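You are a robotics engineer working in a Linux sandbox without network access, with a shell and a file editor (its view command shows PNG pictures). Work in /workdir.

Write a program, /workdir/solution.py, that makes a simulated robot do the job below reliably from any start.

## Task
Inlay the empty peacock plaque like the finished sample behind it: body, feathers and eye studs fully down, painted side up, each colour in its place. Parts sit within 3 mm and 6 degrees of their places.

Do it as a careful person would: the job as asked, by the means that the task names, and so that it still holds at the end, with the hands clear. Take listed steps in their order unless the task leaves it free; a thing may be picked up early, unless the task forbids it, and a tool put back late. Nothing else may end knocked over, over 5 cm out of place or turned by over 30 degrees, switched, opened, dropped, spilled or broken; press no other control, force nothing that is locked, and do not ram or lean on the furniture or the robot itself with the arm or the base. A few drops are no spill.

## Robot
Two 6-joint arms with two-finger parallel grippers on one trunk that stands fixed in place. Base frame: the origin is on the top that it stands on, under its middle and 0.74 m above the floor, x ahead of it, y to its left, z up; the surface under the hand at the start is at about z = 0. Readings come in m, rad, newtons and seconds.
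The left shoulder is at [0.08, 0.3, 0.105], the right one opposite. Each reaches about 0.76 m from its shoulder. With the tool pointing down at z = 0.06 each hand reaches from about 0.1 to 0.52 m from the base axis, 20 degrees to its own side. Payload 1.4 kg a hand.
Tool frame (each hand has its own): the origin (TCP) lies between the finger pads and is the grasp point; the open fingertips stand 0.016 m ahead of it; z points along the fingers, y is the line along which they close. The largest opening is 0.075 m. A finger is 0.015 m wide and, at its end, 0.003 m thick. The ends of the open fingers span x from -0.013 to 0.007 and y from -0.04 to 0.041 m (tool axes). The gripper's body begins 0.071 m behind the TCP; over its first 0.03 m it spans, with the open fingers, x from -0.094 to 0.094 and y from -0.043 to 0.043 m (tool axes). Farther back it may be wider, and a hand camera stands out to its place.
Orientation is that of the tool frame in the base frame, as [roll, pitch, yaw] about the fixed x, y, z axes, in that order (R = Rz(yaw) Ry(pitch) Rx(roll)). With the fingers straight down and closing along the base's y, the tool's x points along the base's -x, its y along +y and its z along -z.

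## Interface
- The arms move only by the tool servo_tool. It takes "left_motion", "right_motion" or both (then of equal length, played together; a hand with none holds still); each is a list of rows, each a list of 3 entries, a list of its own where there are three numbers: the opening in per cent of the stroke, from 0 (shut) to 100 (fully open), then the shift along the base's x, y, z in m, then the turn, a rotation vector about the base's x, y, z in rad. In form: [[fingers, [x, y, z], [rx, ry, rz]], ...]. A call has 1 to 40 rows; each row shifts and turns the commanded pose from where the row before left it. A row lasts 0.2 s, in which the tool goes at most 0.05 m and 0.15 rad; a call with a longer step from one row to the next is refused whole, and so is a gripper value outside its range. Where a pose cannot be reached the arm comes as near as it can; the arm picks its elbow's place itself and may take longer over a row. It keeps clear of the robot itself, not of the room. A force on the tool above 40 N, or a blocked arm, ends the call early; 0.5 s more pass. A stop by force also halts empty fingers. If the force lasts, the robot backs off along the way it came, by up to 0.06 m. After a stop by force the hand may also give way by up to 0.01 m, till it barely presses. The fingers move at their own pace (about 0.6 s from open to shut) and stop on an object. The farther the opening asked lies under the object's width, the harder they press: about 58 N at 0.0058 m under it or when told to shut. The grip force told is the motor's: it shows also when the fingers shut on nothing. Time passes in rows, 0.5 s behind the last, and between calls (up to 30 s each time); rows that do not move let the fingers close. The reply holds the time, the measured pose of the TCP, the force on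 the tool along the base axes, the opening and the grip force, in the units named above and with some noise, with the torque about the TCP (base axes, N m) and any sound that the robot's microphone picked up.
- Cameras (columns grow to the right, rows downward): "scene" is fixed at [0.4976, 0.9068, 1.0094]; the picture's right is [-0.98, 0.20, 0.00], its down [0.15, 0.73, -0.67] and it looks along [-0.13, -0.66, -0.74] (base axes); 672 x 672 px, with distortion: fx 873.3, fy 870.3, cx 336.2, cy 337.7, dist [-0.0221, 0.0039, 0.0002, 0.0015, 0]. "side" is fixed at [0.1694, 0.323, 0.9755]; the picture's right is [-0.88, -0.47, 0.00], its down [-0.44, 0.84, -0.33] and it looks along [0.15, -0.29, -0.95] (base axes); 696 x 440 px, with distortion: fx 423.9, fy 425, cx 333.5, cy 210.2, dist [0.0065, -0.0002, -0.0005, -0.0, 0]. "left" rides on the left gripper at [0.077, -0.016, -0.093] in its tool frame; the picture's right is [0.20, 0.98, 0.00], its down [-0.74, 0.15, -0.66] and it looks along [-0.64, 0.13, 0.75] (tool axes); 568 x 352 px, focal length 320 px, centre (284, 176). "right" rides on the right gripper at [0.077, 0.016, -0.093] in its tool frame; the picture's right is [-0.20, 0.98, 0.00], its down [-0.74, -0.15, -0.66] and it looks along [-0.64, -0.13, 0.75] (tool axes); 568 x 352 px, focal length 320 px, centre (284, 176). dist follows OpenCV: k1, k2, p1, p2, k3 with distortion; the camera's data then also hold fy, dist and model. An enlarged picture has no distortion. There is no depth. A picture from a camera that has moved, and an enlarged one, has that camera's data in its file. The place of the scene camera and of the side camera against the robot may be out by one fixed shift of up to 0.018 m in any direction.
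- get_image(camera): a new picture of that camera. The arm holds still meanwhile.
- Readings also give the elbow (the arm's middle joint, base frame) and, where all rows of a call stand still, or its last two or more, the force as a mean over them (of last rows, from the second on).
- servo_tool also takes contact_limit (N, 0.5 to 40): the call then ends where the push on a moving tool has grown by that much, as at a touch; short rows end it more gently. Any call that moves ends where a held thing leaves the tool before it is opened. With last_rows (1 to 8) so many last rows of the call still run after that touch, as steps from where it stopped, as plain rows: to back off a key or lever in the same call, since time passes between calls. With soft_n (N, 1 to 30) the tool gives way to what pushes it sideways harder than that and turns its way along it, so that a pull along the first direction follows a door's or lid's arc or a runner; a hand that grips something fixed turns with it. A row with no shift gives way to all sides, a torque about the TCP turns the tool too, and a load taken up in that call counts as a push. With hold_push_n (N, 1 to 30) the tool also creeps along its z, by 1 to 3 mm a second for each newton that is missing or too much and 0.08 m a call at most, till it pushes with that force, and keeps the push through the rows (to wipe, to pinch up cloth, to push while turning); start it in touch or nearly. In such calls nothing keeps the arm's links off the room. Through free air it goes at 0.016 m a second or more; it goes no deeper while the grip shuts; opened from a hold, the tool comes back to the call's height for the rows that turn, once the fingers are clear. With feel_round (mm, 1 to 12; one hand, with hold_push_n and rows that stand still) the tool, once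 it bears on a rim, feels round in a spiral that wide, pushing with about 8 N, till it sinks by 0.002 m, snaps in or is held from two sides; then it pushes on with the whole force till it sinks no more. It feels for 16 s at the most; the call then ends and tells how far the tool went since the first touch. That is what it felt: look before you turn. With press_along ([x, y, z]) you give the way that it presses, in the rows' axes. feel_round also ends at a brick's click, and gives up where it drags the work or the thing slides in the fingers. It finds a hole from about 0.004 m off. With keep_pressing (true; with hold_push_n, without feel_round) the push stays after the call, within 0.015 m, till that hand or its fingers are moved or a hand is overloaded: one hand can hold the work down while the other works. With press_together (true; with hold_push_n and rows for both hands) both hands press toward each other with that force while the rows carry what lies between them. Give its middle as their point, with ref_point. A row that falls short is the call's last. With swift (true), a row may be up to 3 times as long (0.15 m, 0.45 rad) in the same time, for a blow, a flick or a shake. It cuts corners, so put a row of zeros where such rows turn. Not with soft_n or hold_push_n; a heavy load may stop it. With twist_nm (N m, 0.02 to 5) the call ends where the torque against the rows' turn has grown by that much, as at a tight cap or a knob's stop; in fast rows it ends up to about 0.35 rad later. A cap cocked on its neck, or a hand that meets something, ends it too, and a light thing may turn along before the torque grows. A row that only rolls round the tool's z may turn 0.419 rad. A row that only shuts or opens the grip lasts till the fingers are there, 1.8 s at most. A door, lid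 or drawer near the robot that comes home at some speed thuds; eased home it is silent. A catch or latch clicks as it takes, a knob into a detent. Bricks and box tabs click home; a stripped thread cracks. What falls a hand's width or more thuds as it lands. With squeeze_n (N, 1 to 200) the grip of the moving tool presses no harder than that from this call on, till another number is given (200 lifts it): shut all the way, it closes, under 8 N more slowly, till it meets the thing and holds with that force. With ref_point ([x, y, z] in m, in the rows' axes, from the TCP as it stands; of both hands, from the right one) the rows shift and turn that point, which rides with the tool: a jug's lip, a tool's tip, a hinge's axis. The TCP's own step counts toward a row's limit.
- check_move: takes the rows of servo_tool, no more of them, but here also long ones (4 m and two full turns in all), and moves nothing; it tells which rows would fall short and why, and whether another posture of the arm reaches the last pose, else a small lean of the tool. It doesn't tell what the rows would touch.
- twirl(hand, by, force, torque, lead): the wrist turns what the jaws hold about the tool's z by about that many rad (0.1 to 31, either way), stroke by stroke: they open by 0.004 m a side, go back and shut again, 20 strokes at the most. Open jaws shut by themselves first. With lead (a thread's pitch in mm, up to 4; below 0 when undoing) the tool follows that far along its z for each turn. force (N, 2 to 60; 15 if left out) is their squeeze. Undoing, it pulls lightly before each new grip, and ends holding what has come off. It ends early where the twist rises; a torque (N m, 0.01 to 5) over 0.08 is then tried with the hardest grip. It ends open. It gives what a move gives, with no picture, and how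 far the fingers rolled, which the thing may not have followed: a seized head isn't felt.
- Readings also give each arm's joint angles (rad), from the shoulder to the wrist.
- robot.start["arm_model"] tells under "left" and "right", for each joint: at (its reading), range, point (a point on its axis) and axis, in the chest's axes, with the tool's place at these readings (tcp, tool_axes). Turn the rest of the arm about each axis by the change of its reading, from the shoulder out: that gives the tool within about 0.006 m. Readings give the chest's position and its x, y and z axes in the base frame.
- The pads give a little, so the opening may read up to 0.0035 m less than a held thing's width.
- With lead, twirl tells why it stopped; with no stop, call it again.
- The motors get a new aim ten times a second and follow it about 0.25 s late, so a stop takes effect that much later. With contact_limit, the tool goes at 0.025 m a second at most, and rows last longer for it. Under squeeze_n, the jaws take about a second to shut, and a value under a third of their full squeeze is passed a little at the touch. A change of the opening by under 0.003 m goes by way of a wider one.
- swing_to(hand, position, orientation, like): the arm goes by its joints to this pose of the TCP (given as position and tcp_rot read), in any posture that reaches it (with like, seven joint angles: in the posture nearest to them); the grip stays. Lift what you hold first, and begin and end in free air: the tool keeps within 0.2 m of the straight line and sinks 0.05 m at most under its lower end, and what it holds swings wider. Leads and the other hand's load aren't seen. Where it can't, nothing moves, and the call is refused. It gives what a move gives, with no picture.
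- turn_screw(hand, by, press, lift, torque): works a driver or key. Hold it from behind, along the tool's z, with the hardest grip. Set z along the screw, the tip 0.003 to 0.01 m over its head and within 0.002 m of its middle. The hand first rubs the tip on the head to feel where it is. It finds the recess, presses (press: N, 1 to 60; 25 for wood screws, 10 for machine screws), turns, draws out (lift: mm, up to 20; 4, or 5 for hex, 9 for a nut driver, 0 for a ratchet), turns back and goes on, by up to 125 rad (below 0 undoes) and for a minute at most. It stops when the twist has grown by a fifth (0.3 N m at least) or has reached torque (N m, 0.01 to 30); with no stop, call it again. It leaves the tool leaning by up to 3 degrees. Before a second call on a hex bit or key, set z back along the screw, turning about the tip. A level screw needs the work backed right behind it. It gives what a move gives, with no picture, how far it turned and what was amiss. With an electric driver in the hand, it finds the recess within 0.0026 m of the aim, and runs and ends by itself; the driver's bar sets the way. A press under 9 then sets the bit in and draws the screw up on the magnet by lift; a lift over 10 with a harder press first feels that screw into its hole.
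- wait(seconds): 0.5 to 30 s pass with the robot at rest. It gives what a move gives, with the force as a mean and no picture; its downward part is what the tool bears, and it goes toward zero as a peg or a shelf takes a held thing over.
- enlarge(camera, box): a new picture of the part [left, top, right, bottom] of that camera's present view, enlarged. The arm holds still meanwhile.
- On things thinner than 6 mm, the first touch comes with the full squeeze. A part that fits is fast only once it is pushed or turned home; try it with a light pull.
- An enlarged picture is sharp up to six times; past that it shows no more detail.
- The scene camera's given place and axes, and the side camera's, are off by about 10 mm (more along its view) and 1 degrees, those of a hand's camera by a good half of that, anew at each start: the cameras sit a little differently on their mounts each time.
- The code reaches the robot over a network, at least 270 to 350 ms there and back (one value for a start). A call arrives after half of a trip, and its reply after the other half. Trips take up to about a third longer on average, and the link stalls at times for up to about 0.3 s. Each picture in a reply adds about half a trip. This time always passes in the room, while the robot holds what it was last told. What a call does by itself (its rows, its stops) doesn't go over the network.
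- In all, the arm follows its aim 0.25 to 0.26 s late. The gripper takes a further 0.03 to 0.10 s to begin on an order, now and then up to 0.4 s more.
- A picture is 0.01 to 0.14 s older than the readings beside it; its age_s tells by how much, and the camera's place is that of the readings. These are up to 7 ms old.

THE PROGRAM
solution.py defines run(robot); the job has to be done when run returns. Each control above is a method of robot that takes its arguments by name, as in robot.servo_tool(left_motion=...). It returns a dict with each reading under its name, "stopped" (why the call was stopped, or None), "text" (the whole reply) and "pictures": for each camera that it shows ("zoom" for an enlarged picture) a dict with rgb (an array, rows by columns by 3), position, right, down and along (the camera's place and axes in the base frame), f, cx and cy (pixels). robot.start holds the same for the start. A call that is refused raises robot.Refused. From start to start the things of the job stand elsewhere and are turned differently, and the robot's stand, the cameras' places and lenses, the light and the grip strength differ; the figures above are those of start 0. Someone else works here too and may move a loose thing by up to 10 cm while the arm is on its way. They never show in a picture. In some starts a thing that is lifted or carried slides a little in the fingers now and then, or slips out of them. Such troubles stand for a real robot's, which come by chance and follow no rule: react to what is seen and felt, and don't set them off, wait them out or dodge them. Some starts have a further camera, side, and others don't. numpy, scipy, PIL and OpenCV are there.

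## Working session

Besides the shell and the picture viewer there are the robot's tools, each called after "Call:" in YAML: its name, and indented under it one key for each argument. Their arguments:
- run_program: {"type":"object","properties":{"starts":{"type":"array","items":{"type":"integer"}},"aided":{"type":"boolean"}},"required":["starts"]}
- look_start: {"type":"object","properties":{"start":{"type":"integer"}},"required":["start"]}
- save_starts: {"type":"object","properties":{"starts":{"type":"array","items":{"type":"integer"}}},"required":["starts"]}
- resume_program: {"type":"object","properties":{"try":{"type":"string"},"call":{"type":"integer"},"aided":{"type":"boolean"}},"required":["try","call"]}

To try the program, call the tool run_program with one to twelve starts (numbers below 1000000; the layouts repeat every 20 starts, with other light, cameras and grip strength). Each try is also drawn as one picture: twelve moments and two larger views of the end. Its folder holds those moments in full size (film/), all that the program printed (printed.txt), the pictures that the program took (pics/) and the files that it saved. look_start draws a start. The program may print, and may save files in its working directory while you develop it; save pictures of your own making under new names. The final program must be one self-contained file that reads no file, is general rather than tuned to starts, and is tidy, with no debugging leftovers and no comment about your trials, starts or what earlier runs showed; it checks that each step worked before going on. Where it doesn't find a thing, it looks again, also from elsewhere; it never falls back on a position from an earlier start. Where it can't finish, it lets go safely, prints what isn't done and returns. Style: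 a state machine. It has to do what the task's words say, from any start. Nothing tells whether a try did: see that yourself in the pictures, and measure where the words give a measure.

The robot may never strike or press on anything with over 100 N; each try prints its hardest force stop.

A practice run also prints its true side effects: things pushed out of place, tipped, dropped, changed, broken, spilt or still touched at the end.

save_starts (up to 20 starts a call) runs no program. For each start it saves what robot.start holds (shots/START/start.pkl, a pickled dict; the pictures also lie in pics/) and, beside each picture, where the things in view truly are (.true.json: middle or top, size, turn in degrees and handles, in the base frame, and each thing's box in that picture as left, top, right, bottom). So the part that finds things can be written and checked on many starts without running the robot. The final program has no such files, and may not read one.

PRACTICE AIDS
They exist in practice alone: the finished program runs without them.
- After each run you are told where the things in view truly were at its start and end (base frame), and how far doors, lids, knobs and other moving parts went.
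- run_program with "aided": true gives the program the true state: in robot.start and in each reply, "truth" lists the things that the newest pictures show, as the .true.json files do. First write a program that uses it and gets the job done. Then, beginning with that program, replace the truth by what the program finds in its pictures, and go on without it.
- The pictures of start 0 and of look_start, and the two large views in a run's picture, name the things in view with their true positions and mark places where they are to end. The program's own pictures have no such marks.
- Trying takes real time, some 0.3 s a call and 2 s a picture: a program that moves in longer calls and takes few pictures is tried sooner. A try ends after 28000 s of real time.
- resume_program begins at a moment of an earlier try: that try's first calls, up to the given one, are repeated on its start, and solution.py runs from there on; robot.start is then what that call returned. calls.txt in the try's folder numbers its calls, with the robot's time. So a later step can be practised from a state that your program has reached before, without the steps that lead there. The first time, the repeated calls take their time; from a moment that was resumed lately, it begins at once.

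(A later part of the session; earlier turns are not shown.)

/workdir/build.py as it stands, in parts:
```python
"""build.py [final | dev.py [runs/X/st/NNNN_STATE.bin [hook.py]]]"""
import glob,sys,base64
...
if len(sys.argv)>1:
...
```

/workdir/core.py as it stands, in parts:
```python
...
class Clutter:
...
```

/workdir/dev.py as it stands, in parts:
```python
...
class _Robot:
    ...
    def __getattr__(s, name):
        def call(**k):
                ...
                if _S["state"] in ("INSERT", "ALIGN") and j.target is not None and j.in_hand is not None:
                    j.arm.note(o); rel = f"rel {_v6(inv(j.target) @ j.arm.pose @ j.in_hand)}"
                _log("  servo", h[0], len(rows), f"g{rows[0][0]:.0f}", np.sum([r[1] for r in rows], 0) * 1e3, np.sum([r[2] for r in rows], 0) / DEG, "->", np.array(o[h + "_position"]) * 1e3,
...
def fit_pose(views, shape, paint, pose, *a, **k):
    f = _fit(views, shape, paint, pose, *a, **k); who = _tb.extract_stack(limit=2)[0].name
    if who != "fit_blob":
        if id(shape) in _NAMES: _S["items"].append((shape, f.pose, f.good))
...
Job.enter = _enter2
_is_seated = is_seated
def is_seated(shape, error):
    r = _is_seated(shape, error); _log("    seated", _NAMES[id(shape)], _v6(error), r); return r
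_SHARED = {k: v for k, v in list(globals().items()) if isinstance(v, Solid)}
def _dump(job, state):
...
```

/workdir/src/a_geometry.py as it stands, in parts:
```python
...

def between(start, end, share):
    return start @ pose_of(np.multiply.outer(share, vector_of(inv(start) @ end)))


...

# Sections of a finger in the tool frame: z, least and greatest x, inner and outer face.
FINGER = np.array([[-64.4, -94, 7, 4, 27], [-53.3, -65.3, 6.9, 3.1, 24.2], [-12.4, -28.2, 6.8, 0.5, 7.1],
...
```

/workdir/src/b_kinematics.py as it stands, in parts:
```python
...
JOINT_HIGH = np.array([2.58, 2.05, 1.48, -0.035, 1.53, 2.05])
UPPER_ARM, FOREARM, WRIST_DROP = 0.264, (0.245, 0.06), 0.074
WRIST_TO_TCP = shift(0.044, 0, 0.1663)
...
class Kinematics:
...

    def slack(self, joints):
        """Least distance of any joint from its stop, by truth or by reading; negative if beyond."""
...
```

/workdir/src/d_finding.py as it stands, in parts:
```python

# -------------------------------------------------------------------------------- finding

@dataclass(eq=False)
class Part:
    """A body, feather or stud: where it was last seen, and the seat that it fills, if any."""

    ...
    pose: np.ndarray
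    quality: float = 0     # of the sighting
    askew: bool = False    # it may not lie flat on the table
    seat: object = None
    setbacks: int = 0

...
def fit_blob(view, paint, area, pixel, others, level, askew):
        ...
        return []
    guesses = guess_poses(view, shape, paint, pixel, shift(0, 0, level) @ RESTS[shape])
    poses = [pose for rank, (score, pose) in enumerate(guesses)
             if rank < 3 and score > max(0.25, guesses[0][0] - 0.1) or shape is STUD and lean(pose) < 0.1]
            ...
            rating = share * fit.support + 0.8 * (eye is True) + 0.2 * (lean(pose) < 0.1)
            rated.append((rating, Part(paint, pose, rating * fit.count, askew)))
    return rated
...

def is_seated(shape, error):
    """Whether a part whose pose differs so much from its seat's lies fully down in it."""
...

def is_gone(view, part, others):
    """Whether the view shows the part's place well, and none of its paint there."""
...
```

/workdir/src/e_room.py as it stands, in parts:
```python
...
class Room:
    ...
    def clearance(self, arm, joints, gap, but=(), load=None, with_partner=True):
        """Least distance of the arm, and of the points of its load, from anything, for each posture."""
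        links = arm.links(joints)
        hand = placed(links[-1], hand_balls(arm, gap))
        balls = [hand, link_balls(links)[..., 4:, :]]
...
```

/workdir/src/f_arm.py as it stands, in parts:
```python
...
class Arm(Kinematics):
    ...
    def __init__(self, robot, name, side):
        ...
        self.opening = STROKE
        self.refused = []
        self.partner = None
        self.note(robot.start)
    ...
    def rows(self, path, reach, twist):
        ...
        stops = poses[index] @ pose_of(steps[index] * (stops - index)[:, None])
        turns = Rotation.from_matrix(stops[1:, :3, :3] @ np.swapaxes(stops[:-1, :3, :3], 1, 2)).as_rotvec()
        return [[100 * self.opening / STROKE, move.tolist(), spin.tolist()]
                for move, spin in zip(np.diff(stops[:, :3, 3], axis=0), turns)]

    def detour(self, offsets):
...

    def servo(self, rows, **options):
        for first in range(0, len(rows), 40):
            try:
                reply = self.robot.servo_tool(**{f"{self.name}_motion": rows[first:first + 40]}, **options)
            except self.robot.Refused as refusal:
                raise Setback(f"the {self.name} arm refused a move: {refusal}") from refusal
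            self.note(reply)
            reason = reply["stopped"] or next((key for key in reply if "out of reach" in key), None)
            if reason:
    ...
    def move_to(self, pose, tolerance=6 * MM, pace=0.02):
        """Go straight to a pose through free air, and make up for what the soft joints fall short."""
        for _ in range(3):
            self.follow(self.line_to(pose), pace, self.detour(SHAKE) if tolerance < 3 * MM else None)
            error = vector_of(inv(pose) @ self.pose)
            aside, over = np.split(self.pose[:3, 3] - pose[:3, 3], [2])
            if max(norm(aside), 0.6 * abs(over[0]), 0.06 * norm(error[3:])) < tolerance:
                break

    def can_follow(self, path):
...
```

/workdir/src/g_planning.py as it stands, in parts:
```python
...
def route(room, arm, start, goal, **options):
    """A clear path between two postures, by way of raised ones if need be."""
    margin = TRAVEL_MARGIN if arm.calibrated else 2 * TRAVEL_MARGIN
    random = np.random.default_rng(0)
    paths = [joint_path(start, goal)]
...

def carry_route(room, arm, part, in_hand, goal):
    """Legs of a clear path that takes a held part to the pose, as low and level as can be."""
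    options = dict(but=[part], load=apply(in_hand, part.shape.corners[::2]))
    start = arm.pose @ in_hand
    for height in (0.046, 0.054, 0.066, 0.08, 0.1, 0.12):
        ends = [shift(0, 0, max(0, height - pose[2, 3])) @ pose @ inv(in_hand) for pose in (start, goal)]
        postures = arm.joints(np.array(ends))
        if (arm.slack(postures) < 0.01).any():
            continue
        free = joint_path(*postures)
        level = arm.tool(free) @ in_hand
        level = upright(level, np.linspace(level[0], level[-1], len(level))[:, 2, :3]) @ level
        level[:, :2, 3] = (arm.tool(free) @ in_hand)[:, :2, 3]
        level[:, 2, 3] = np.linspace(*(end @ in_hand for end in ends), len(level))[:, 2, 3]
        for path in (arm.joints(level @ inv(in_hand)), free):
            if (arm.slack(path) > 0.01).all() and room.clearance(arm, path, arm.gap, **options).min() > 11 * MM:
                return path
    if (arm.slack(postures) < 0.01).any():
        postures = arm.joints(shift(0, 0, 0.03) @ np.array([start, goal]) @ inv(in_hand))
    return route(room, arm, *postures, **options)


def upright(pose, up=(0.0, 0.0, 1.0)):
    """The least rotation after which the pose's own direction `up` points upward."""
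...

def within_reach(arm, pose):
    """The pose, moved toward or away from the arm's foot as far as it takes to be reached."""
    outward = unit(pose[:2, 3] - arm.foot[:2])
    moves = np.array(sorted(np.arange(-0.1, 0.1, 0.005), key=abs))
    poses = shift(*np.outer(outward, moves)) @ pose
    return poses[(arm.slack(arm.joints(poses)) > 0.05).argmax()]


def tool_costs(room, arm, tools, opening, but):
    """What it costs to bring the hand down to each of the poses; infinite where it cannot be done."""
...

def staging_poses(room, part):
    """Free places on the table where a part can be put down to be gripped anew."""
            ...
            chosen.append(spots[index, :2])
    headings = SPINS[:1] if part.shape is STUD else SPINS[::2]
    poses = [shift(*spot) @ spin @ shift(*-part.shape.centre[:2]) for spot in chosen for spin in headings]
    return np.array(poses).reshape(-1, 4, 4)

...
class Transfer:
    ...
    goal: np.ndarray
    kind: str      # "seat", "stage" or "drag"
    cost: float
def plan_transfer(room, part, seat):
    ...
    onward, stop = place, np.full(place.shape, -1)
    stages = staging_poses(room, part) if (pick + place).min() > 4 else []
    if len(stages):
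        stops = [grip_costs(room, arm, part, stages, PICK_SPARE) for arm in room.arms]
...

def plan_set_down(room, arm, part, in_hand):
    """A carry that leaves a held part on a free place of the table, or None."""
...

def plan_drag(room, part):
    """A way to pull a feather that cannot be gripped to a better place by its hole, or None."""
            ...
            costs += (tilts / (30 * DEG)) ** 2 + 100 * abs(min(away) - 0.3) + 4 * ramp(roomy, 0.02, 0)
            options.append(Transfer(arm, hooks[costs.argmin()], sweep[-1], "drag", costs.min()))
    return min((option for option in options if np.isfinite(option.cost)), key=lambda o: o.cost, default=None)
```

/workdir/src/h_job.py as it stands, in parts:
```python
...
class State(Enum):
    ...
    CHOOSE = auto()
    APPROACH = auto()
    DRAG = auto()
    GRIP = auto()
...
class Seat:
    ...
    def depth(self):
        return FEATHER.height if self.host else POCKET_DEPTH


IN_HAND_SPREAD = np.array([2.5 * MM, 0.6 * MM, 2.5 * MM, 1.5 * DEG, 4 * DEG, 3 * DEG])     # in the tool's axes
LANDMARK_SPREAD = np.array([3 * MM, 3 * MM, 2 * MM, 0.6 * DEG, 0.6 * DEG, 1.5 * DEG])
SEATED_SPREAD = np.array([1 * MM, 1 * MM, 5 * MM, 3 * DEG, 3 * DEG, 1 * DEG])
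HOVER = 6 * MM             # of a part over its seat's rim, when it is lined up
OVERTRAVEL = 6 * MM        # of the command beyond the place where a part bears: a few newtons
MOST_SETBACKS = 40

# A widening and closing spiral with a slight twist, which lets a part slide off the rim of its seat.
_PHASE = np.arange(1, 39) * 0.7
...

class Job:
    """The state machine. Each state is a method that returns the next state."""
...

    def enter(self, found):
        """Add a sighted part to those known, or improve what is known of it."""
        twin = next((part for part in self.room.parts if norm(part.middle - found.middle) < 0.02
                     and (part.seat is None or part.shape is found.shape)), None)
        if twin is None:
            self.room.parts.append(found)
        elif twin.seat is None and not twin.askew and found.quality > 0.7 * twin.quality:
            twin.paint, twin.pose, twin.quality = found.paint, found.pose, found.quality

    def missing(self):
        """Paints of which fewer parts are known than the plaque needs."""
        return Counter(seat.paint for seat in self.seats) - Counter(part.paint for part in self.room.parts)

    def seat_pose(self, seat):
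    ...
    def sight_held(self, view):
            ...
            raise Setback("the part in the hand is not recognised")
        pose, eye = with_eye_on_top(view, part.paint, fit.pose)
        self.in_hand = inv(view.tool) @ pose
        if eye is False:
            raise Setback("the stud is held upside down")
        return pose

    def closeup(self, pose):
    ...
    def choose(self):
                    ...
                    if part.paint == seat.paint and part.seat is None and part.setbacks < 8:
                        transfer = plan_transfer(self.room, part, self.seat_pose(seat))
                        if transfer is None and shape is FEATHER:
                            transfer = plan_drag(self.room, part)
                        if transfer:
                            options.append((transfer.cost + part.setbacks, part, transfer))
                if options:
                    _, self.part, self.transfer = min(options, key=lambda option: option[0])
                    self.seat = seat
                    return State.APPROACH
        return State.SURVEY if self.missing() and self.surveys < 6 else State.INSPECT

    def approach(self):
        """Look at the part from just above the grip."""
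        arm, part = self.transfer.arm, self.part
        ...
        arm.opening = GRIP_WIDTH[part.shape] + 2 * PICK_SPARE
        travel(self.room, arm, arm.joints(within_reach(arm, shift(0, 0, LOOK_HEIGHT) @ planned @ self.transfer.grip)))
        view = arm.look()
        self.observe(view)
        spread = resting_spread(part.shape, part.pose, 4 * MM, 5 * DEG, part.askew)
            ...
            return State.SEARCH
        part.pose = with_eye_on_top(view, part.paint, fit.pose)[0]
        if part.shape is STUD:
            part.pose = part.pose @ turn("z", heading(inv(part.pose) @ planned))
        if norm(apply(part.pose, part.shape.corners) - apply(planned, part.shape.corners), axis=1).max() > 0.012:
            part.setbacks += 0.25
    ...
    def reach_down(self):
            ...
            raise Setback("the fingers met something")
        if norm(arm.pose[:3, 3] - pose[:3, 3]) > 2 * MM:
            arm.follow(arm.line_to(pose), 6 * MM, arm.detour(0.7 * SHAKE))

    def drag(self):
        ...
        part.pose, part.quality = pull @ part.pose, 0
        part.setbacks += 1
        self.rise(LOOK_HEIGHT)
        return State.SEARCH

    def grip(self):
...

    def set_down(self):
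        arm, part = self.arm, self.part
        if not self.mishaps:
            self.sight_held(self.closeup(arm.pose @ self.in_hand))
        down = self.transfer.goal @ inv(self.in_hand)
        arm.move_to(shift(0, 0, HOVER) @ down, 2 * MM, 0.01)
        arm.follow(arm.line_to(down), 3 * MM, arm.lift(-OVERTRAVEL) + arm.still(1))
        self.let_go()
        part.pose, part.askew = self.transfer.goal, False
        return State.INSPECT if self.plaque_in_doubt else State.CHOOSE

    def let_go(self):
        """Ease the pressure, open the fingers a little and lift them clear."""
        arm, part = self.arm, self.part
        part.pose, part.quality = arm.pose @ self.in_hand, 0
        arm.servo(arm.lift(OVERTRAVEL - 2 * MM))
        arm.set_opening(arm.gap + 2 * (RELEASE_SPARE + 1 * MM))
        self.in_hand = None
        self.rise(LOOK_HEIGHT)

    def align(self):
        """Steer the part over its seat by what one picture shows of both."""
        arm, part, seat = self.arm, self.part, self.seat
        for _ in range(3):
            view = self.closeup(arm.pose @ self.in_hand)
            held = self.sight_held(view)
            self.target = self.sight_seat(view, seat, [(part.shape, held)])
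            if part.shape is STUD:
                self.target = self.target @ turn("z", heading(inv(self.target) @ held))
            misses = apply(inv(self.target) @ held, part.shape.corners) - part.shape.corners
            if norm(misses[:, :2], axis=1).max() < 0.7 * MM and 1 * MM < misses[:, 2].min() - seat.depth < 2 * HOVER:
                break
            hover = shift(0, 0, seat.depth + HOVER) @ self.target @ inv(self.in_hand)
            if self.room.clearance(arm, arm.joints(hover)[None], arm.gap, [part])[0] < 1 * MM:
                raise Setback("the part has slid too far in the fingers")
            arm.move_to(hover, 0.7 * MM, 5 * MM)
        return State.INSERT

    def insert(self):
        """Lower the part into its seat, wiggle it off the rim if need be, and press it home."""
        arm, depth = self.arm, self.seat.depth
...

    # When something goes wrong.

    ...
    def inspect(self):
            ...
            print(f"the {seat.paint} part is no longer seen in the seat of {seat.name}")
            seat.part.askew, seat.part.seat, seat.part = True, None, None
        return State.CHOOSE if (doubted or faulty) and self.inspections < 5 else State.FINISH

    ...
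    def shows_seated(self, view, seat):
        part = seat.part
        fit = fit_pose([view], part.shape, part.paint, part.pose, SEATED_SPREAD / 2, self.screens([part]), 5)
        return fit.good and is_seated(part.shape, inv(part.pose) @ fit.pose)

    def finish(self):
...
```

```bash
cd /workdir && cat > t32.py <<'EOF'
from t20 import *
for run in ('010_start103','010_start104','010_start106'):
    for n in looks(run,'CHECK'):
        v,d=shot(run,n)
        if d['paint'] in STUD_PAINTS: continue
        me=[p for p in d['parts'] if p[3]][0]; S=SHAPE_OF[me[0]]
        things=[(SHAPE_OF[p[0]],p[1]) for p in d['parts'] if p is not me]
        f=fit_pose([v],PLAQUE,'cream',d['plaque'],LANDMARK_SPREAD,things+[(S,me[1])],10)
        place=min([BODY_SEAT,*FEATHER_SEATS],key=lambda s:norm((f.pose@s-me[1])[:2,3])); T=f.pose@place
        o=f"{run[-3:]} {n} "
        for name,face in (('own',f.pose),):
          oth=things+[(PLAQUE_FACE,face@shift(0,0,-POCKET_DEPTH))]
          for pose,reach in [(T,6),(me[1],12),(shift(0,0,.004)@T,12),(shift(0,0,.008)@T,18)]:
            g=fit_pose([v],S,me[0],pose,SEATED_SPREAD*reach/6,oth,reach); e=inv(T)@g.pose
            b=at_height(S.loops[0],0); m=apply(e,b)-b
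            o+=f"| s{g.support:.2f} n{g.count:3d} xy{norm(m[:,:2],axis=1).max()*1e3:4.1f} z{m[:,2].min()*1e3:4.1f}..{m[:,2].max()*1e3:4.1f} "
        print(o,f"sd z {np.sqrt(g.covariance[2,2])*1e3:.2f} {np.sqrt(f.covariance[2,2])*1e3:.2f}")
EOF
python3 t32.py
```

```text
103 95 | s0.88 n131 xy 0.5 z-0.4.. 0.4 | s0.87 n127 xy 0.8 z-0.4.. 0.7 | s0.87 n130 xy 0.7 z-0.4.. 0.6 | s0.87 n129 xy 0.8 z-0.4.. 0.8  sd z 0.63 0.13
103 116 | s0.91 n170 xy 0.8 z-0.7..-0.0 | s0.90 n170 xy 1.1 z-0.8..-0.4 | s0.90 n171 xy 0.9 z-0.7..-0.0 | s0.84 n163 xy 1.2 z-0.8..-0.2  sd z 0.67 0.12
103 147 | s0.89 n135 xy 0.6 z-0.8.. 0.5 | s0.89 n133 xy 0.7 z-0.9.. 0.4 | s0.89 n134 xy 0.7 z-0.9.. 0.3 | s0.88 n140 xy 1.1 z-1.0..-0.6  sd z 0.60 0.46
103 173 | s0.75 n150 xy 1.6 z-1.2.. 2.4 | s0.85 n197 xy 4.4 z-0.8..10.2 | s0.87 n186 xy 4.4 z-0.8..10.1 | s0.85 n200 xy 4.5 z-0.8..10.4  sd z 0.41 0.52
103 197 | s0.82 n120 xy 0.8 z-0.8.. 0.3 | s0.81 n119 xy 1.1 z-0.4.. 1.5 | s0.81 n119 xy 1.3 z-0.3.. 1.8 | s0.85 n128 xy 2.3 z-2.6..-0.3  sd z 0.87 0.55
103 222 | s0.87 n134 xy 0.7 z-1.6..-0.3 | s0.90 n137 xy 0.8 z-1.6..-1.1 | s0.88 n136 xy 0.8 z-1.5..-0.2 | s0.87 n134 xy 0.8 z-1.5..-0.2  sd z 0.63 0.50
103 252 | s0.90 n141 xy 0.4 z-0.9.. 0.6 | s0.86 n139 xy 0.5 z-0.8.. 0.8 | s0.89 n140 xy 0.5 z-0.9.. 0.7 | s0.85 n137 xy 0.6 z-0.8.. 0.6  sd z 0.59 0.56
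104 111 | s0.71 n119 xy 7.1 z 2.9..10.5 | s0.87 n144 xy 7.9 z 2.4..11.8 | s0.70 n110 xy 6.7 z 3.5..10.2 | s0.85 n129 xy 8.4 z 2.6..10.9  sd z 0.54 0.21
104 197 | s0.82 n117 xy 0.6 z-0.7.. 0.3 | s0.82 n116 xy 0.7 z-0.7.. 0.1 | s0.82 n117 xy 0.6 z-0.7.. 0.2 | s0.82 n116 xy 0.7 z-0.7.. 0.2  sd z 0.65 0.13
104 224 | s0.97 n152 xy 0.2 z-0.8.. 0.6 | s0.96 n152 xy 0.3 z-0.7.. 0.6 | s0.97 n152 xy 0.3 z-0.7.. 0.7 | s0.89 n148 xy 4.0 z-5.0..-1.0  sd z 0.63 0.59
104 248 | s0.95 n143 xy 1.3 z-2.4..-0.3 | s0.93 n142 xy 1.5 z-2.4..-0.6 | s0.95 n143 xy 1.4 z-2.4..-0.4 | s0.95 n143 xy 1.4 z-2.4..-0.4  sd z 0.50 0.58
104 278 | s0.92 n141 xy 1.8 z-2.9.. 0.1 | s0.94 n145 xy 2.0 z-3.1..-0.3 | s0.93 n143 xy 2.0 z-3.1..-0.3 | s0.87 n146 xy 6.6 z-7.8..-3.0  sd z 0.65 0.58
104 301 | s0.93 n140 xy 0.4 z-0.9.. 0.6 | s0.94 n141 xy 0.5 z-0.9.. 0.8 | s0.93 n140 xy 0.5 z-0.9.. 0.7 | s0.86 n139 xy 5.0 z-6.1..-1.2  sd z 0.68 0.59
104 357 | s0.89 n117 xy 0.3 z-0.6.. 0.9 | s0.90 n117 xy 0.3 z-0.6.. 0.8 | s0.91 n118 xy 0.3 z-0.6.. 0.9 | s0.90 n117 xy 0.3 z-0.6.. 0.9  sd z 0.49 0.64
104 379 | s0.85 n159 xy 0.6 z-1.2..-0.0 | s0.86 n161 xy 0.6 z-1.3..-0.3 | s0.85 n160 xy 0.6 z-1.1.. 0.1 | s0.85 n160 xy 0.7 z-1.3..-0.5  sd z 0.74 0.13
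106 105 | s0.90 n129 xy 0.5 z-0.4.. 0.6 | s0.90 n140 xy 1.0 z-0.8.. 0.8 | s0.90 n141 xy 0.9 z-0.7.. 0.8 | s0.90 n137 xy 0.8 z-0.6.. 0.8  sd z 0.67 0.12
106 128 | s0.91 n168 xy 0.7 z-0.4.. 0.7 | s0.92 n170 xy 0.7 z-0.5.. 0.5 | s0.91 n168 xy 0.7 z-0.4.. 0.6 | s0.91 n168 xy 0.7 z-0.4.. 0.6  sd z 0.52 0.10
106 155 | s0.90 n152 xy 1.2 z-0.6.. 0.4 | s0.90 n152 xy 1.2 z-0.6.. 0.7 | s0.91 n153 xy 1.2 z-0.6.. 0.6 | s0.91 n153 xy 1.2 z-0.6.. 0.6  sd z 0.44 0.57
106 182 | s0.84 n123 xy 0.9 z-0.3.. 0.7 | s0.88 n125 xy 4.1 z-3.0..-0.3 | s0.84 n119 xy 1.2 z-0.5.. 0.7 | s0.88 n140 xy 3.8 z-3.6..-0.7  sd z 0.63 0.52
106 222 | s0.91 n144 xy 0.9 z-1.3.. 0.4 | s0.90 n140 xy 0.8 z-1.3.. 0.7 | s0.89 n142 xy 1.2 z-1.0.. 1.0 | s0.90 n131 xy 0.8 z-1.4.. 0.5  sd z 0.59 0.49
106 248 | s0.89 n168 xy 0.3 z-0.7.. 0.3 | s0.89 n159 xy 0.5 z-0.8.. 0.4 | s0.89 n168 xy 0.3 z-0.7.. 0.4 | s0.88 n160 xy 0.4 z-0.7.. 0.7  sd z 0.69 0.13
106 289 | s0.91 n125 xy 0.9 z 0.1.. 1.1 | s0.90 n123 xy 0.9 z 0.1.. 1.2 | s0.90 n123 xy 0.9 z 0.1.. 1.2 | s0.90 n123 xy 0.9 z 0.1.. 1.2  sd z 0.53 0.65
```

```bash
cd /workdir
python3 - <<'EOF'
def sub(p,*pairs):
    s=open(p).read()
    for a,b in zip(pairs[::2],pairs[1::2]):
        assert s.count(a)==1,(p,s.count(a),a)
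        s=s.replace(a,b)
    open(p,'w').write(s)
open('edit.py','w').write('''def sub(p,*pairs):
    p='/workdir/'+p; s=open(p).read()
    for a,b in zip(pairs[::2],pairs[1::2]):
        assert s.count(a)==1,(p,s.count(a),a)
        s=s.replace(a,b)
    open(p,'w').write(s)
def cut(p,first,last,new):
    """replace from the text first up to (not including) the text last"""
    p='/workdir/'+p; s=open(p).read(); assert s.count(first)==1,(s.count(first),first)
    i=s.index(first); j=s.index(last,i+1) if last else len(s); open(p,'w').write(s[:i]+new+s[j:])
''')
from edit import cut
sub('src/a_geometry.py','''def between(start, end, share):''','''def change(start, end):
    """Shift and rotation vector, in base axes, that lead from one pose to another."""
    spin = Rotation.from_matrix(end[..., :3, :3] @ np.swapaxes(start[..., :3, :3], -1, -2))
    return np.concatenate([end[..., :3, 3] - start[..., :3, 3], spin.as_rotvec()], -1)


def between(start, end, share):''',
'''# Sections of a finger''','''STUD_LEANS = np.concatenate([_HEADINGS[::2] @ shift(0, 0, 5 * MM) @ turn("y", tilt * DEG) for tilt in (25, 55)])

# Sections of a finger''')
sub('src/b_kinematics.py','''UPPER_ARM, FOREARM''','''STIFFNESS = np.array([80, 80, 80, 20, 20, 10])     # of the joints, in N m per radian
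UPPER_ARM, FOREARM''',
'''    def slack(self, joints):''','''    def give(self, joints):
        """Shift and turn with which the tool yields to a vertical force, per metre that it sinks."""
        tool = self.tool(joints)
        levers = (self.tool(joints + 1e-4 * np.eye(6))[:, 2, 3] - tool[2, 3]) / 1e-4
        yielded = change(tool, self.tool(joints - levers / STIFFNESS))
        return yielded / -yielded[2]

    def slack(self, joints):''')
sub('src/f_arm.py','''        self.refused = []
''','''        self.lead = np.zeros(6)     # of the command over the tool, since the tool last stood free
        self.refused = []
''',
'''        turns = Rotation.from_matrix(stops[1:, :3, :3] @ np.swapaxes(stops[:-1, :3, :3], 1, 2)).as_rotvec()
        return [[100 * self.opening / STROKE, move.tolist(), spin.tolist()]
                for move, spin in zip(np.diff(stops[:, :3, 3], axis=0), turns)]
''','''        return self.detour(np.cumsum(change(stops[:-1], stops[1:]), 0))
''',
'''    def servo(self, rows, **options):
        for first in range(0, len(rows), 40):
            try:
                reply = self.robot.servo_tool(**{f"{self.name}_motion": rows[first:first + 40]}, **options)
            except self.robot.Refused as refusal:
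                raise Setback(f"the {self.name} arm refused a move: {refusal}") from refusal
            self.note(reply)
''','''    def bearing(self, drop, overtravel):
        """Rows that lower the tool by the drop and then have it press straight down, by so much overtravel."""
        offset = overtravel * self.give(self.posture) - [0, 0, drop, 0, 0, 0] - self.lead
        return self.detour(np.linspace(0, offset, 2 + int(norm(offset[:3]) / (3 * MM)))[1:])

    def servo(self, rows, **options):
        for first in range(0, len(rows), 40):
            batch, before = rows[first:first + 40], self.told
            try:
                reply = self.robot.servo_tool(**{f"{self.name}_motion": batch}, **options)
            except self.robot.Refused as refusal:
                raise Setback(f"the {self.name} arm refused a move: {refusal}") from refusal
            self.note(reply)
            self.lead += np.sum([move + spin for _, move, spin in batch], 0) - change(before, self.told)
''',
'''        for _ in range(3):
            self.follow(self.line_to(pose), pace, self.detour(SHAKE) if tolerance < 3 * MM else None)
            error = vector_of(inv(pose) @ self.pose)
            aside, over = np.split(self.pose[:3, 3] - pose[:3, 3], [2])
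            if max(norm(aside), 0.6 * abs(over[0]), 0.06 * norm(error[3:])) < tolerance:
                break
''','''        for share in (1, 0.8, 0.6, 0.6):
            goal = between(self.pose, pose, share)
            self.follow(self.line_to(goal), pace, self.detour(SHAKE) if tolerance < 3 * MM else None)
            error = change(pose, self.pose)
            if max(norm(error[:2]), 0.4 * abs(error[2]), 0.06 * norm(error[3:])) < tolerance:
                break
        self.lead = np.zeros(6)
''')
sub('src/e_room.py','''        links = arm.links(joints)
''','''        links = arm.links(np.nan_to_num(joints))
''')
sub('src/g_planning.py','''    margin = TRAVEL_MARGIN if arm.calibrated else 2 * TRAVEL_MARGIN
    random =''','''    if not np.isfinite([start, goal]).all():
        raise Setback("a pose is out of reach")
    margin = TRAVEL_MARGIN if arm.calibrated else 2 * TRAVEL_MARGIN
    random =''')
cut('src/g_planning.py','def carry_route','def upright','''def carry_route(room, arm, part, in_hand, goal):
    """A clear path between raised postures that takes a held part to the pose, as low and level as can be."""
    load = apply(in_hand, part.shape.corners[::2])
    options = dict(but=[part], load=load)
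    tools = arm.pose, goal @ inv(in_hand)
    for height in (0.046, 0.054, 0.066, 0.08, 0.1):
        ends = np.array([within_reach(arm, shift(0, 0, max(0, height - apply(tool, load)[:, 2].min())) @ tool)
                         for tool in tools])
        postures = arm.joints(ends)
        if (arm.slack(postures) < 0.01).any():
            continue
        free = joint_path(*postures)
        loose = arm.tool(free) @ in_hand
        steady = np.linspace(loose[0], loose[-1], len(loose))
        level = upright(loose, steady[:, 2, :3]) @ loose
        level[:, :2, 3], level[:, 2, 3] = loose[:, :2, 3], steady[:, 2, 3]
        for path in (arm.joints(level @ inv(in_hand)), free):
            if (arm.slack(path) > 0.01).all() and room.clearance(arm, path, arm.gap, **options).min() > 11 * MM:
                return path
    return route(room, arm, *[arm.joints(within_reach(arm, shift(0, 0, 0.04) @ tool)) for tool in tools], **options)


''')
cut('src/g_planning.py','def within_reach','def tool_costs','''def within_reach(arm, pose):
    """The pose, with the fingers swung away from the arm's foot or toward it as far as it takes to be reached."""
    x, y = unit(pose[:2, 3] - arm.foot[:2])
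    poses = pose_of(np.outer(sorted(np.arange(-30, 31) * DEG, key=abs), [0, 0, 0, y, -x, 0])) @ pose
    poses[:, :3, 3] = pose[:3, 3]
    return poses[(arm.slack(arm.joints(poses)) > 0.04).argmax()]


''')
cut('src/g_planning.py','def staging_poses','@dataclass','''def staging_poses(room, part, headings):
    """Free places on the table where a part can be put down to be gripped anew, each at the headings."""
    x, y = grid(np.arange(0.12, 0.5, 0.015), np.arange(-0.4, 0.41, 0.015))
    spots = np.c_[x, y, np.full(len(x), 5 * MM), np.full(len(x), part.shape.radius - 0.015)]
    roomy = room.gap(spots, [part])
    feet = np.array([norm(spots[:, :2] - arm.foot[:2], axis=1) for arm in room.arms])
    rank = np.abs(feet.min(0) - 0.32) + 0.5 * feet.max(0) - 3 * roomy
    chosen = []
    for index in np.argsort(rank):
        if roomy[index] > 0.02 and len(chosen) < 12 and all(norm(spots[index, :2] - c) > 0.055 for c in chosen):
            chosen.append(spots[index, :2])
    poses = [shift(*spot) @ spin @ shift(*-part.shape.centre[:2]) for spot in chosen for spin in headings]
    return np.array(poses).reshape(-1, 4, 4)


def grounded(shape, pose):
    """The pose's attitude, with the shape's middle over the origin and its lowest point at z = 0."""
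    return shift(*-apply(pose, shape.centre)[:2], -apply(pose, shape.corners)[:, 2].min()) @ pose


''')
sub('src/g_planning.py','''    kind: str      # "seat", "stage" or "drag"''','''    kind: str      # "seat", "stage", "tip" or "drag"''',
'''    stages = staging_poses(room, part) if (pick + place).min() > 4 else []
''','''    headings = SPINS[:1] if part.shape is STUD else SPINS[::2]
    stages = staging_poses(room, part, headings) if (pick + place).min() > 4 else []
''')
cut('src/g_planning.py','def plan_set_down','def plan_drag','''def cheapest(options):
    return min((option for option in options if np.isfinite(option.cost)), key=lambda o: o.cost, default=None)


def plan_landing(room, arm, part, in_hand, stages, kind):
    """The carry that leaves a part, held in this way, in the handiest of the poses."""
    costs = tool_costs(room, arm, stages @ inv(in_hand), GRIP_WIDTH[part.shape] + 2 * RELEASE_SPARE, [part])
    costs += 3 * norm(stages[:, :2, 3] - part.pose[:2, 3], axis=1)
    if not len(costs):
        return Transfer(arm, inv(in_hand), part.pose, kind, np.inf)
    return Transfer(arm, inv(in_hand), stages[costs.argmin()], kind, costs.min())


def plan_set_down(room, arm, part, in_hand):
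    """A carry that leaves a held part on a free place of the table, level or else as it is held; or None."""
    spots = staging_poses(room, part, SPINS[::2])
    as_held = shift(*part.shape.centre[:2]) @ grounded(part.shape, arm.pose @ in_hand)
    return (cheapest([plan_landing(room, arm, part, in_hand, spots, "stage")])
            or cheapest([plan_landing(room, arm, part, in_hand, spots @ as_held, "tip")]))


def plan_tip(room, part):
    """A carry that turns a fallen stud toward upright, far enough for it to tip the rest of the way; or None."""
    axis = part.pose[:3, 2]
    lying = abs(axis[2]) < 0.9
    frames = shift(*part.middle[:2]) @ (turn("z", [math.atan2(axis[1], axis[0])]) if lying else SPINS[::2])
    spots = staging_poses(room, part, SPINS[::2])
    options = []
    for frame in frames:
        for swing, pitch in zip(*grid(np.array([80, 74, 68]) * DEG, np.array([22, 27, 32, -40, -46]) * DEG)):
            hand = turn("z", [math.pi * (pitch < 0)]) @ turn("y", math.pi + pitch)
            tool = frame @ fingertips_at(hand, 2 * MM * lying, part.middle[2] - 4.5 * MM)[0]
            stages = spots @ grounded(STUD, turn("y", -min(swing, lean(part.pose))) @ inv(frame) @ part.pose)
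            for arm in room.arms:
                pick = tool_costs(room, arm, tool[None], GRIP_WIDTH[STUD] + 2 * PICK_SPARE, [part])[0]
                if np.isfinite(pick):
                    option = plan_landing(room, arm, part, inv(tool) @ part.pose, stages, "tip")
                    options.append(replace(option, cost=option.cost + pick - 10 * swing))
    return cheapest(options)


''')
sub('src/g_planning.py','''    return min((option for option in options if np.isfinite(option.cost)), key=lambda o: o.cost, default=None)

''' if False else '''"drag", costs.min()))
    return min((option for option in options if np.isfinite(option.cost)), key=lambda o: o.cost, default=None)''','''"drag", costs.min()))
    return cheapest(options)''')
sub('src/d_finding.py','''    guesses = guess_poses(view, shape, paint, pixel, shift(0, 0, level) @ RESTS[shape])
''','''    rests = np.concatenate([RESTS[shape], STUD_LEANS]) if askew and shape is STUD else RESTS[shape]
    guesses = guess_poses(view, shape, paint, pixel, shift(0, 0, level) @ rests)
''')
cut('src/d_finding.py','def is_seated','def is_gone','''def fit_in_seat(view, part, seat, depth, others):
    """The best fit of a part in or on the seat at this pose, and whether it lies fully down; or None."""
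    base = at_height(part.shape.loops[0], 0)
    rated = []
    for pose, reach in [(seat, 6), (part.pose, 12), (seat @ shift(0, 0, depth / 2), 12), (seat @ shift(0, 0, depth), 18)]:
        fit = fit_pose([view], part.shape, part.paint, pose, SEATED_SPREAD * reach / 6, others, reach)
        misses = apply(inv(seat) @ fit.pose, base) - base
        down = misses[:, 2].max() < 2.8 * MM
        if fit.good and not (down and norm(misses[:, :2], axis=1).max() > 3 * MM):
            rated.append((fit.support * fit.count * (1.15 if down else 1), fit, down))
    return max(rated, key=lambda entry: entry[0])[1:] if rated else None


''')
sub('src/d_finding.py','''# -------------------------------------------------------------------------------- finding
''','''# -------------------------------------------------------------------------------- finding

SEATED_SPREAD = np.array([1 * MM, 1 * MM, 5 * MM, 3 * DEG, 3 * DEG, 1 * DEG])

''')
J='src/h_job.py'
sub(J,'''SEATED_SPREAD = np.array([1 * MM, 1 * MM, 5 * MM, 3 * DEG, 3 * DEG, 1 * DEG])
''','',
'''OVERTRAVEL = 6 * MM ''','''OVERTRAVEL = 5 * MM ''')
cut(J,'# A widening and closing','class Job:','''
def wiggle(rows, radius):
    """Offsets along a widening and closing spiral with a slight twist, which let a part slide off a rim."""
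    steps = np.arange(1, rows + 1)
    cos, sin, twist = np.cos(0.7 * steps), np.sin(0.7 * steps), np.sin(1.1 * steps) / 0.14
    size = radius * np.interp(steps / rows, [0, 0.75, 1], [0.4, 1, 0])
    return size[:, None] * np.c_[cos, sin, np.zeros((rows, 3)), twist]


''')
cut(J,'''    def enter(self''','''    def missing''','''    def enter(self, found):
        """Add a sighted part to those known, or improve what is known of it."""
        twins = [part for part in self.room.parts if (part.seat is None or part.shape is found.shape)
                 and norm(part.middle - found.middle) < (0.03 if part.paint == found.paint else 0.018)]
        if not twins:
            self.room.parts.append(found)
        elif not any(twin.seat for twin in twins):
            twin = self.part if self.part in twins else twins[0]
            self.room.parts = [part for part in self.room.parts if part is twin or part not in twins]
            if not twin.askew and found.quality > 0.7 * twin.quality:
                twin.paint, twin.pose, twin.quality = found.paint, found.pose, found.quality

''')
sub(J,'''        pose, eye = with_eye_on_top(view, part.paint, fit.pose)
        self.in_hand = inv(view.tool) @ pose
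        if eye is False:
            raise Setback("the stud is held upside down")
        return pose
''','''        part.pose = with_eye_on_top(view, part.paint, fit.pose)[0]
        self.in_hand = inv(view.tool) @ part.pose
        return part.pose
''',
'''                        transfer = plan_transfer(self.room, part, self.seat_pose(seat))
                        if transfer is None and shape is FEATHER:
                            transfer = plan_drag(self.room, part)
''','''                        transfer = plan_transfer(self.room, part, self.seat_pose(seat))
                        if transfer is None and shape is FEATHER:
                            transfer = plan_drag(self.room, part)
                        if transfer is None and shape is STUD and lean(part.pose) > 45 * DEG:
                            transfer = plan_tip(self.room, part)
''',
'''        """Look at the part from just above the grip."""''','''        """Look at the part from just behind the grip."""''',
'''within_reach(arm, shift(0, 0, LOOK_HEIGHT) @ planned @ self.transfer.grip)))
        view = arm.look()
''','''within_reach(arm, planned @ self.transfer.grip @ shift(0, 0, -LOOK_HEIGHT))))
        view, part.quality = arm.look(), 0
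''',
'''        if norm(arm.pose[:3, 3] - pose[:3, 3]) > 2 * MM:
''','''        if norm(arm.pose[:3, 3] - pose[:3, 3]) > 2 * MM:
''')
cut(J,'''    def set_down(self''','''    # When something goes wrong''','''    def set_down(self):
        arm, part, transfer = self.arm, self.part, self.transfer
        if transfer.kind == "stage" and not self.mishaps:
            self.sight_held(self.closeup(arm.pose @ self.in_hand))
        down = transfer.goal @ inv(self.in_hand)
        arm.move_to(shift(0, 0, HOVER) @ down, 2 * MM, 0.01)
        arm.servo(arm.bearing(arm.pose[2, 3] - down[2, 3], OVERTRAVEL + 2 * MM) + arm.still(1))
        self.let_go()
        part.pose, part.askew = transfer.goal, False
        if self.plaque_in_doubt:
            return State.INSPECT
        return State.CHOOSE if transfer.kind == "stage" else State.SEARCH

    def let_go(self):
        """Ease the pressure, open the fingers a little and lift them clear."""
        arm, part = self.arm, self.part
        part.pose, part.quality = arm.pose @ self.in_hand, 0
        arm.servo(arm.bearing(0, 1 * MM))
        arm.set_opening(arm.gap + 2 * (RELEASE_SPARE + 1 * MM))
        self.in_hand = None
        self.rise(LOOK_HEIGHT)

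    def align(self):
        """Steer the part over its seat by what one picture shows of both."""
        arm, part, seat = self.arm, self.part, self.seat
        for _ in range(4):
            view = self.closeup(arm.pose @ self.in_hand)
            held = self.sight_held(view)
            self.target = self.sight_seat(view, seat, [(part.shape, held)])
            if seat.host and (lean(self.target) > 3 * DEG or self.target[2, 3] > PLAQUE_TOP - 2.5 * MM):
                seat.host.part.pose = self.target
                seat.host.vacate()
                raise Setback(f"{seat.host.name} is not down in its seat")
            if part.shape is STUD:
                self.target = self.target @ turn("z", heading(inv(self.target) @ held))
            misses = apply(inv(self.target) @ held, part.shape.corners) - part.shape.corners - [0, 0, seat.depth + HOVER]
            if norm(misses[:, :2], axis=1).max() < 0.8 * MM and np.abs(misses[:, 2]).max() < 2.5 * MM:
                break
            hover = shift(0, 0, seat.depth + HOVER) @ self.target @ inv(self.in_hand)
            if lean(held) > 60 * DEG or self.room.clearance(arm, arm.joints(hover)[None], arm.gap, [part])[0] < 1 * MM:
                raise Setback("the part is held too far askew")
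            arm.move_to(hover, 0.7 * MM, 5 * MM)
            if norm(misses, axis=1).max() < 4 * MM:
                break
        return State.INSERT

    def insert(self):
        """Lower the part into its seat, wiggle it off the rim if need be, and press it home."""
        arm, depth = self.arm, self.seat.depth
        home = self.target @ inv(self.in_hand)
        fingertips = apply(inv(self.in_hand), np.reshape(finger_rings(arm.gap), (-1, 3)))[:, 2].min()
        arm.follow(arm.line_to(shift(0, 0, depth) @ home), 2 * MM)
        arm.follow(arm.line_to(shift(0, 0, depth + 1 * MM) @ home), 1.5 * MM, arm.lift(-7 * MM, 1.5 * MM) + arm.still(1))
        for _ in range(3):
            height = arm.pose[2, 3] - home[2, 3]
            if height < depth - 4 * MM:
                arm.servo(arm.bearing(height, OVERTRAVEL) + arm.detour(wiggle(14, 3.5 * MM)))
            else:
                arm.servo(arm.bearing(0, OVERTRAVEL) + arm.detour(wiggle(34, 6 * MM)))
            if arm.pose[2, 3] - home[2, 3] < max(0, depth - fingertips) + depth / 4:
                return State.RELEASE
        arm.servo(arm.bearing(0, 0))
        arm.move_to(shift(0, 0, depth + HOVER) @ home, 2 * MM, 5 * MM)
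        self.part.setbacks += 0.25
        self.mishaps += 0.25
        if self.mishaps >= 1:
            raise Setback(f"the part does not go into the seat of {self.seat.name}")
        return State.ALIGN

    def release(self):
        self.let_go()
        return State.CHECK

    def check(self):
        """Make sure that the part lies fully down in its seat; else it counts as loose again."""
        part, seat = self.part, self.seat
        view = self.closeup(self.seat_pose(seat))
        target = self.sight_seat(view, seat, [(part.shape, part.pose)])
        if part.shape is STUD:
            target = target @ turn("z", heading(inv(target) @ part.pose))
        found = fit_in_seat(view, part, target, seat.depth, self.screens([part]))
        if found is None:
            print(f"the {part.paint} part is not seen in the seat of {seat.name}")
            return State.SEARCH
        fit, down = found
        part.pose, eye = with_eye_on_top(view, part.paint, fit.pose)
        if down and eye is not False:
            error = inv(target) @ fit.pose
            part.pose = self.seat_pose(seat) @ shift(*error[:2, 3]) @ turn("z", heading(error))
            part.seat, seat.part = seat, part
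        else:
            print(f"the {part.paint} part is not down in the seat of {seat.name}")
            part.askew = True
            part.setbacks += 1
        return State.CHOOSE

''')
sub(J,'''        return FEATHER.height if self.host else POCKET_DEPTH
''','''        return FEATHER.height if self.host else POCKET_DEPTH

    def vacate(self):
        """Count its part as loose again."""
        self.part.askew, self.part.seat, self.part = True, None, None
''',
'''            seat.part.askew, seat.part.seat, seat.part = True, None, None
''','''            seat.vacate()
''',
'''        fit = fit_pose([view], part.shape, part.paint, part.pose, SEATED_SPREAD / 2, self.screens([part]), 5)
        return fit.good and is_seated(part.shape, inv(part.pose) @ fit.pose)
''','''        if not view.sees(part.middle[None])[0]:
            return False
        found = fit_in_seat(view, part, part.pose, seat.depth, self.screens([part]))
        return found is not None and found[1]
''',
'''            part.setbacks += 1
        if self.holding():
''','''            part.setbacks += 1
        arm.servo(arm.still(6))
        if self.holding():
''')
sub('dev.py','''_is_seated = is_seated
def is_seated(shape, error):
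    r = _is_seated(shape, error); _log("    seated", _NAMES[id(shape)], _v6(error), r); return r
''','''_fit_in_seat = fit_in_seat
def fit_in_seat(view, part, seat, *a):
    r = _fit_in_seat(view, part, seat, *a)
    if r: _S["items"].append((part.shape, r[0].pose, r[1]))
    _log("    seated", _NAMES[id(part.shape)], r and f"{_v6(inv(seat) @ r[0].pose)} {r[1]} s{r[0].support:.2f} n{r[0].count}"); return r
''','''if who != "fit_blob":''','''if who not in ("fit_blob", "fit_in_seat"):''',
'''rel = f"rel {_v6(inv(j.target) @ j.arm.pose @ j.in_hand)}"''','''rel = f"rel {_v6(inv(j.target) @ j.arm.pose @ j.in_hand)} tips {apply(inv(j.in_hand), np.reshape(finger_rings(j.arm.gap), (-1, 3)))[:, 2].min()*1e3:.1f}"''')
EOF
python3 build.py dev.py; cat t12.py | head -50
```

```text
from off import *
import json,glob
class R: pass
PF=['green','purple','teal','green','teal','purple']; PS=['orange','yellow','pink','yellow','orange','pink']
def world(s):
    r=R(); r.start=load(s); arms=[Arm(r,'left',1),Arm(r,'right',-1)]; room=Room(arms)
    T=truth(s)[:13]; allt={t['name']:t for f in glob.glob(f'shots/{s}/pics/*.true.json') for t in json.load(open(f))['things']}
    return arms,room,T,allt
if __name__=='__main__':
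  import sys
  for s in map(int,sys.argv[1:]):
    arms,room,T,allt=world(s)
    p=allt.get('empty peacock plaque') or allt.get('plaque jig'); c=p['centre'] if p else [0.364,allt['lotus petal']['centre'][1]-0.419 if 'lotus petal' in allt else .08]
    pl=shift(c[0]-.047,c[1],PLAQUE_TOP); room.set_plaque(pl); room.set_sample(pl@shift(.284,.03)@SAMPLE_STANCE)
    room.clutter.add(room.clutter.points[...,1]<c[1]+.355)
    nf=ns=0
    for t in T:
        if 'body' in t['name']: paint='blue'
        elif 'feather' in t['name']: paint=PF[nf]; nf+=1
        elif 'stud' in t['name']: paint=PS[ns]; ns+=1
        else: continue
        room.parts.append(Part(paint,shift(*t['centre'][:2])@turn('z',(t['yaw']+90)*DEG)@shift(*-SHAPE_OF[paint].centre[:2])))
    seats=[('blue',pl@BODY_SEAT)]+[(a,pl@b) for P in (PF,PS) for a,b in zip(P,FEATHER_SEATS)]; txt=''; t0=time.time()
    for paint,seat in seats:
        c=[(plan_transfer(room,p,seat) or plan_drag(room,p),p) for p in room.parts if p.paint==paint and p.seat is None]
        if not c: txt+=' none'; continue
        g=[x for x in c if x[0]]
        if not g: txt+=f' FAIL{paint}{c[0][1].middle[:2]}'; c[0][1].seat=1; c[0][1].pose=seat; continue
        tr,p=min(g,key=lambda x:x[0].cost); txt+=' '
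        for k in range(4):
            txt+=f"{tr.arm.name[0]}{round((180-lean(tr.grip)/DEG))}"+('/' if abs(tr.grip[0,1])>.1 and p.shape is not STUD else '')+('^' if abs(tr.grip[2,1])>.02 else ''); p.pose=tr.goal
            if tr.kind=='seat': break
            if tr.kind=='drag': txt+=f'DRAG{(tr.goal[:2,3]*1e3).round()}'
            tr=plan_transfer(room,p,seat) or plan_drag(room,p)
        p.seat=1
    print(s,round(pl[1,3],2),txt,round(time.time()-t0),flush=True)
```

```bash
cd /workdir && python3 - <<'EOF'
from edit import *
sub('src/d_finding.py','''    seat: object = None
''','''    oriented: bool = False     # a stud's top has been told from its base
    seat: object = None
''','''    quality: float = 0     # of the sighting
    askew: bool = False    # it may not lie flat on the table
''','''    quality: float = 0         # of the sighting
    askew: bool = False        # it may not lie flat on the table
''','rating * fit.count, askew)))','rating * fit.count, askew, eye is not None)))')
J='src/h_job.py'
sub(J,'''            if not twin.askew and found.quality > 0.7 * twin.quality:
                twin.paint, twin.pose, twin.quality = found.paint, found.pose, found.quality
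''','''            alike = found.pose[:3, 2] @ twin.pose[:3, 2]
            if not found.oriented and abs(alike) > 0.7:
                found.pose, found.oriented = found.pose @ END_FOR_END if alike < 0 else found.pose, twin.oriented
            if not twin.askew and found.quality > 0.7 * twin.quality or found.oriented > twin.oriented:
                twin.paint, twin.pose, twin.quality, twin.oriented = found.paint, found.pose, found.quality, found.oriented
''','''    APPROACH = auto()
''','''    EXAMINE = auto()
    APPROACH = auto()
''','''                    self.seat = seat
                    return State.APPROACH
''','''                    self.seat = seat
                    return State.EXAMINE if self.transfer.kind == "tip" and not self.part.oriented else State.APPROACH
''','''    def approach(self):
''','''    def examine(self):
        """Look at the ends of a fallen stud until the dot tells which is its top."""
        arm, part, tried = self.transfer.arm, self.part, []
        stock = self.viewpoints[arm]
        facing = sum(stock.coverage(part.middle[None], 0.35, sense * part.pose[:3, 2])[:, 0] for sense in (1, -1))
        merits = facing * stock.coverage(part.middle[None])[:, 0] / norm(stock.cameras[:, :3, 3] - part.middle, axis=1)
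        while not part.oriented and len(tried) < 4 and (view := self.look_from(arm, merits, tried)):
            self.observe(view)
        part.oriented = True
        return State.CHOOSE

    def approach(self):
''')
EOF
python3 build.py dev.py; python3 --version; cat > t33.py <<'EOF'
from t12 import *
arms,room,T,allt=world(3)
pl=shift(.317,.08,PLAQUE_TOP); room.set_plaque(pl); room.set_sample(pl@shift(.284,.03)@SAMPLE_STANCE); room.clutter.add(room.clutter.points[...,1]<.43)
rng=np.random.default_rng(0)
for i in range(22):
    xy=[(0.3,-.2),(.42,-.2),(.5,-.3),(.18,-.1),(.19,.1),(.35,.31),(.56,-.15),(.2,-.38)][i%8]
    h=rng.uniform(0,360)
    pose=shift(*xy)@turn('z',h*DEG)@(RESTS[STUD][1] if i<16 else END_FOR_END)
    p=Part('pink',pose); room.parts=[p]; t0=time.time()
    a=plan_transfer(room,p,pl@FEATHER_SEATS[2]); tr=plan_tip(room,p)
    print(xy,round(h),'direct' if a else '', tr and f"{tr.arm.name} pick lean {180-lean(pose@tr.grip)/DEG:.0f} place lean {180-lean(tr.goal@tr.grip)/DEG:.0f} stud {lean(tr.goal)/DEG:.0f} at {tr.goal[:3,3]} cost {tr.cost:.1f}",f"{time.time()-t0:.1f}s")
EOF
python3 t33.py
```

```text
Python 3.13.15
(0.3, -0.2) 229  right pick lean 46 place lean 34 stud 10 at [ 0.36 -0.21  0.  ] cost -12.7 0.9s
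(0.42, -0.2) 97  right pick lean 27 place lean 47 stud 16 at [ 0.36 -0.21  0.  ] cost -12.5 0.9s
(0.5, -0.3) 15  None 0.7s
(0.18, -0.1) 6  right pick lean 22 place lean 46 stud 22 at [ 0.14 -0.06  0.  ] cost -11.3 0.9s
(0.19, 0.1) 293  right pick lean 40 place lean 40 stud 10 at [ 0.2  -0.12  0.  ] cost -11.8 0.9s
(0.35, 0.31) 329  left pick lean 22 place lean 46 stud 22 at [ 0.28 -0.12  0.  ] cost -10.0 0.8s
(0.56, -0.15) 218  right pick lean 46 place lean 34 stud 10 at [ 0.36 -0.21  0.  ] cost -13.3 0.8s
(0.2, -0.38) 263  right pick lean 32 place lean 48 stud 10 at [ 0.36 -0.21  0.  ] cost -12.9 0.9s
(0.3, -0.2) 196  right pick lean 46 place lean 34 stud 10 at [ 0.36 -0.21  0.  ] cost -12.7 0.8s
(0.42, -0.2) 337  None 0.5s
(0.5, -0.3) 294  None 0.4s
(0.18, -0.1) 1  right pick lean 22 place lean 46 stud 22 at [ 0.14 -0.06  0.  ] cost -11.3 0.5s
(0.19, 0.1) 309  right pick lean 22 place lean 46 stud 22 at [0.2  0.12 0.  ] cost -11.3 0.5s
(0.35, 0.31) 12  left pick lean 22 place lean 46 stud 22 at [ 0.28 -0.12  0.  ] cost -9.6 0.6s
(0.56, -0.15) 263  right pick lean 46 place lean 34 stud 10 at [ 0.36 -0.21  0.  ] cost -13.2 0.8s
(0.2, -0.38) 63  right pick lean 32 place lean 48 stud 10 at [ 0.36 -0.21  0.  ] cost -12.3 0.7s
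(0.3, -0.2) 311  left pick lean 46 place lean 34 stud 100 at [ 0.27 -0.13  0.02] cost -13.6 2.8s
(0.42, -0.2) 195  right pick lean 46 place lean 34 stud 100 at [ 0.37 -0.22  0.02] cost -13.7 2.0s
(0.5, -0.3) 108  right pick lean 46 place lean 34 stud 100 at [ 0.38 -0.28  0.02] cost -13.5 2.1s
(0.18, -0.1) 152  left pick lean 46 place lean 34 stud 100 at [ 0.27 -0.13  0.02] cost -13.4 3.0s
(0.19, 0.1) 10  right pick lean 46 place lean 34 stud 100 at [ 0.19 -0.1   0.02] cost -13.1 2.8s
(0.35, 0.31) 45  left pick lean 46 place lean 34 stud 100 at [0.19 0.11 0.02] cost -12.2 1.9s
```

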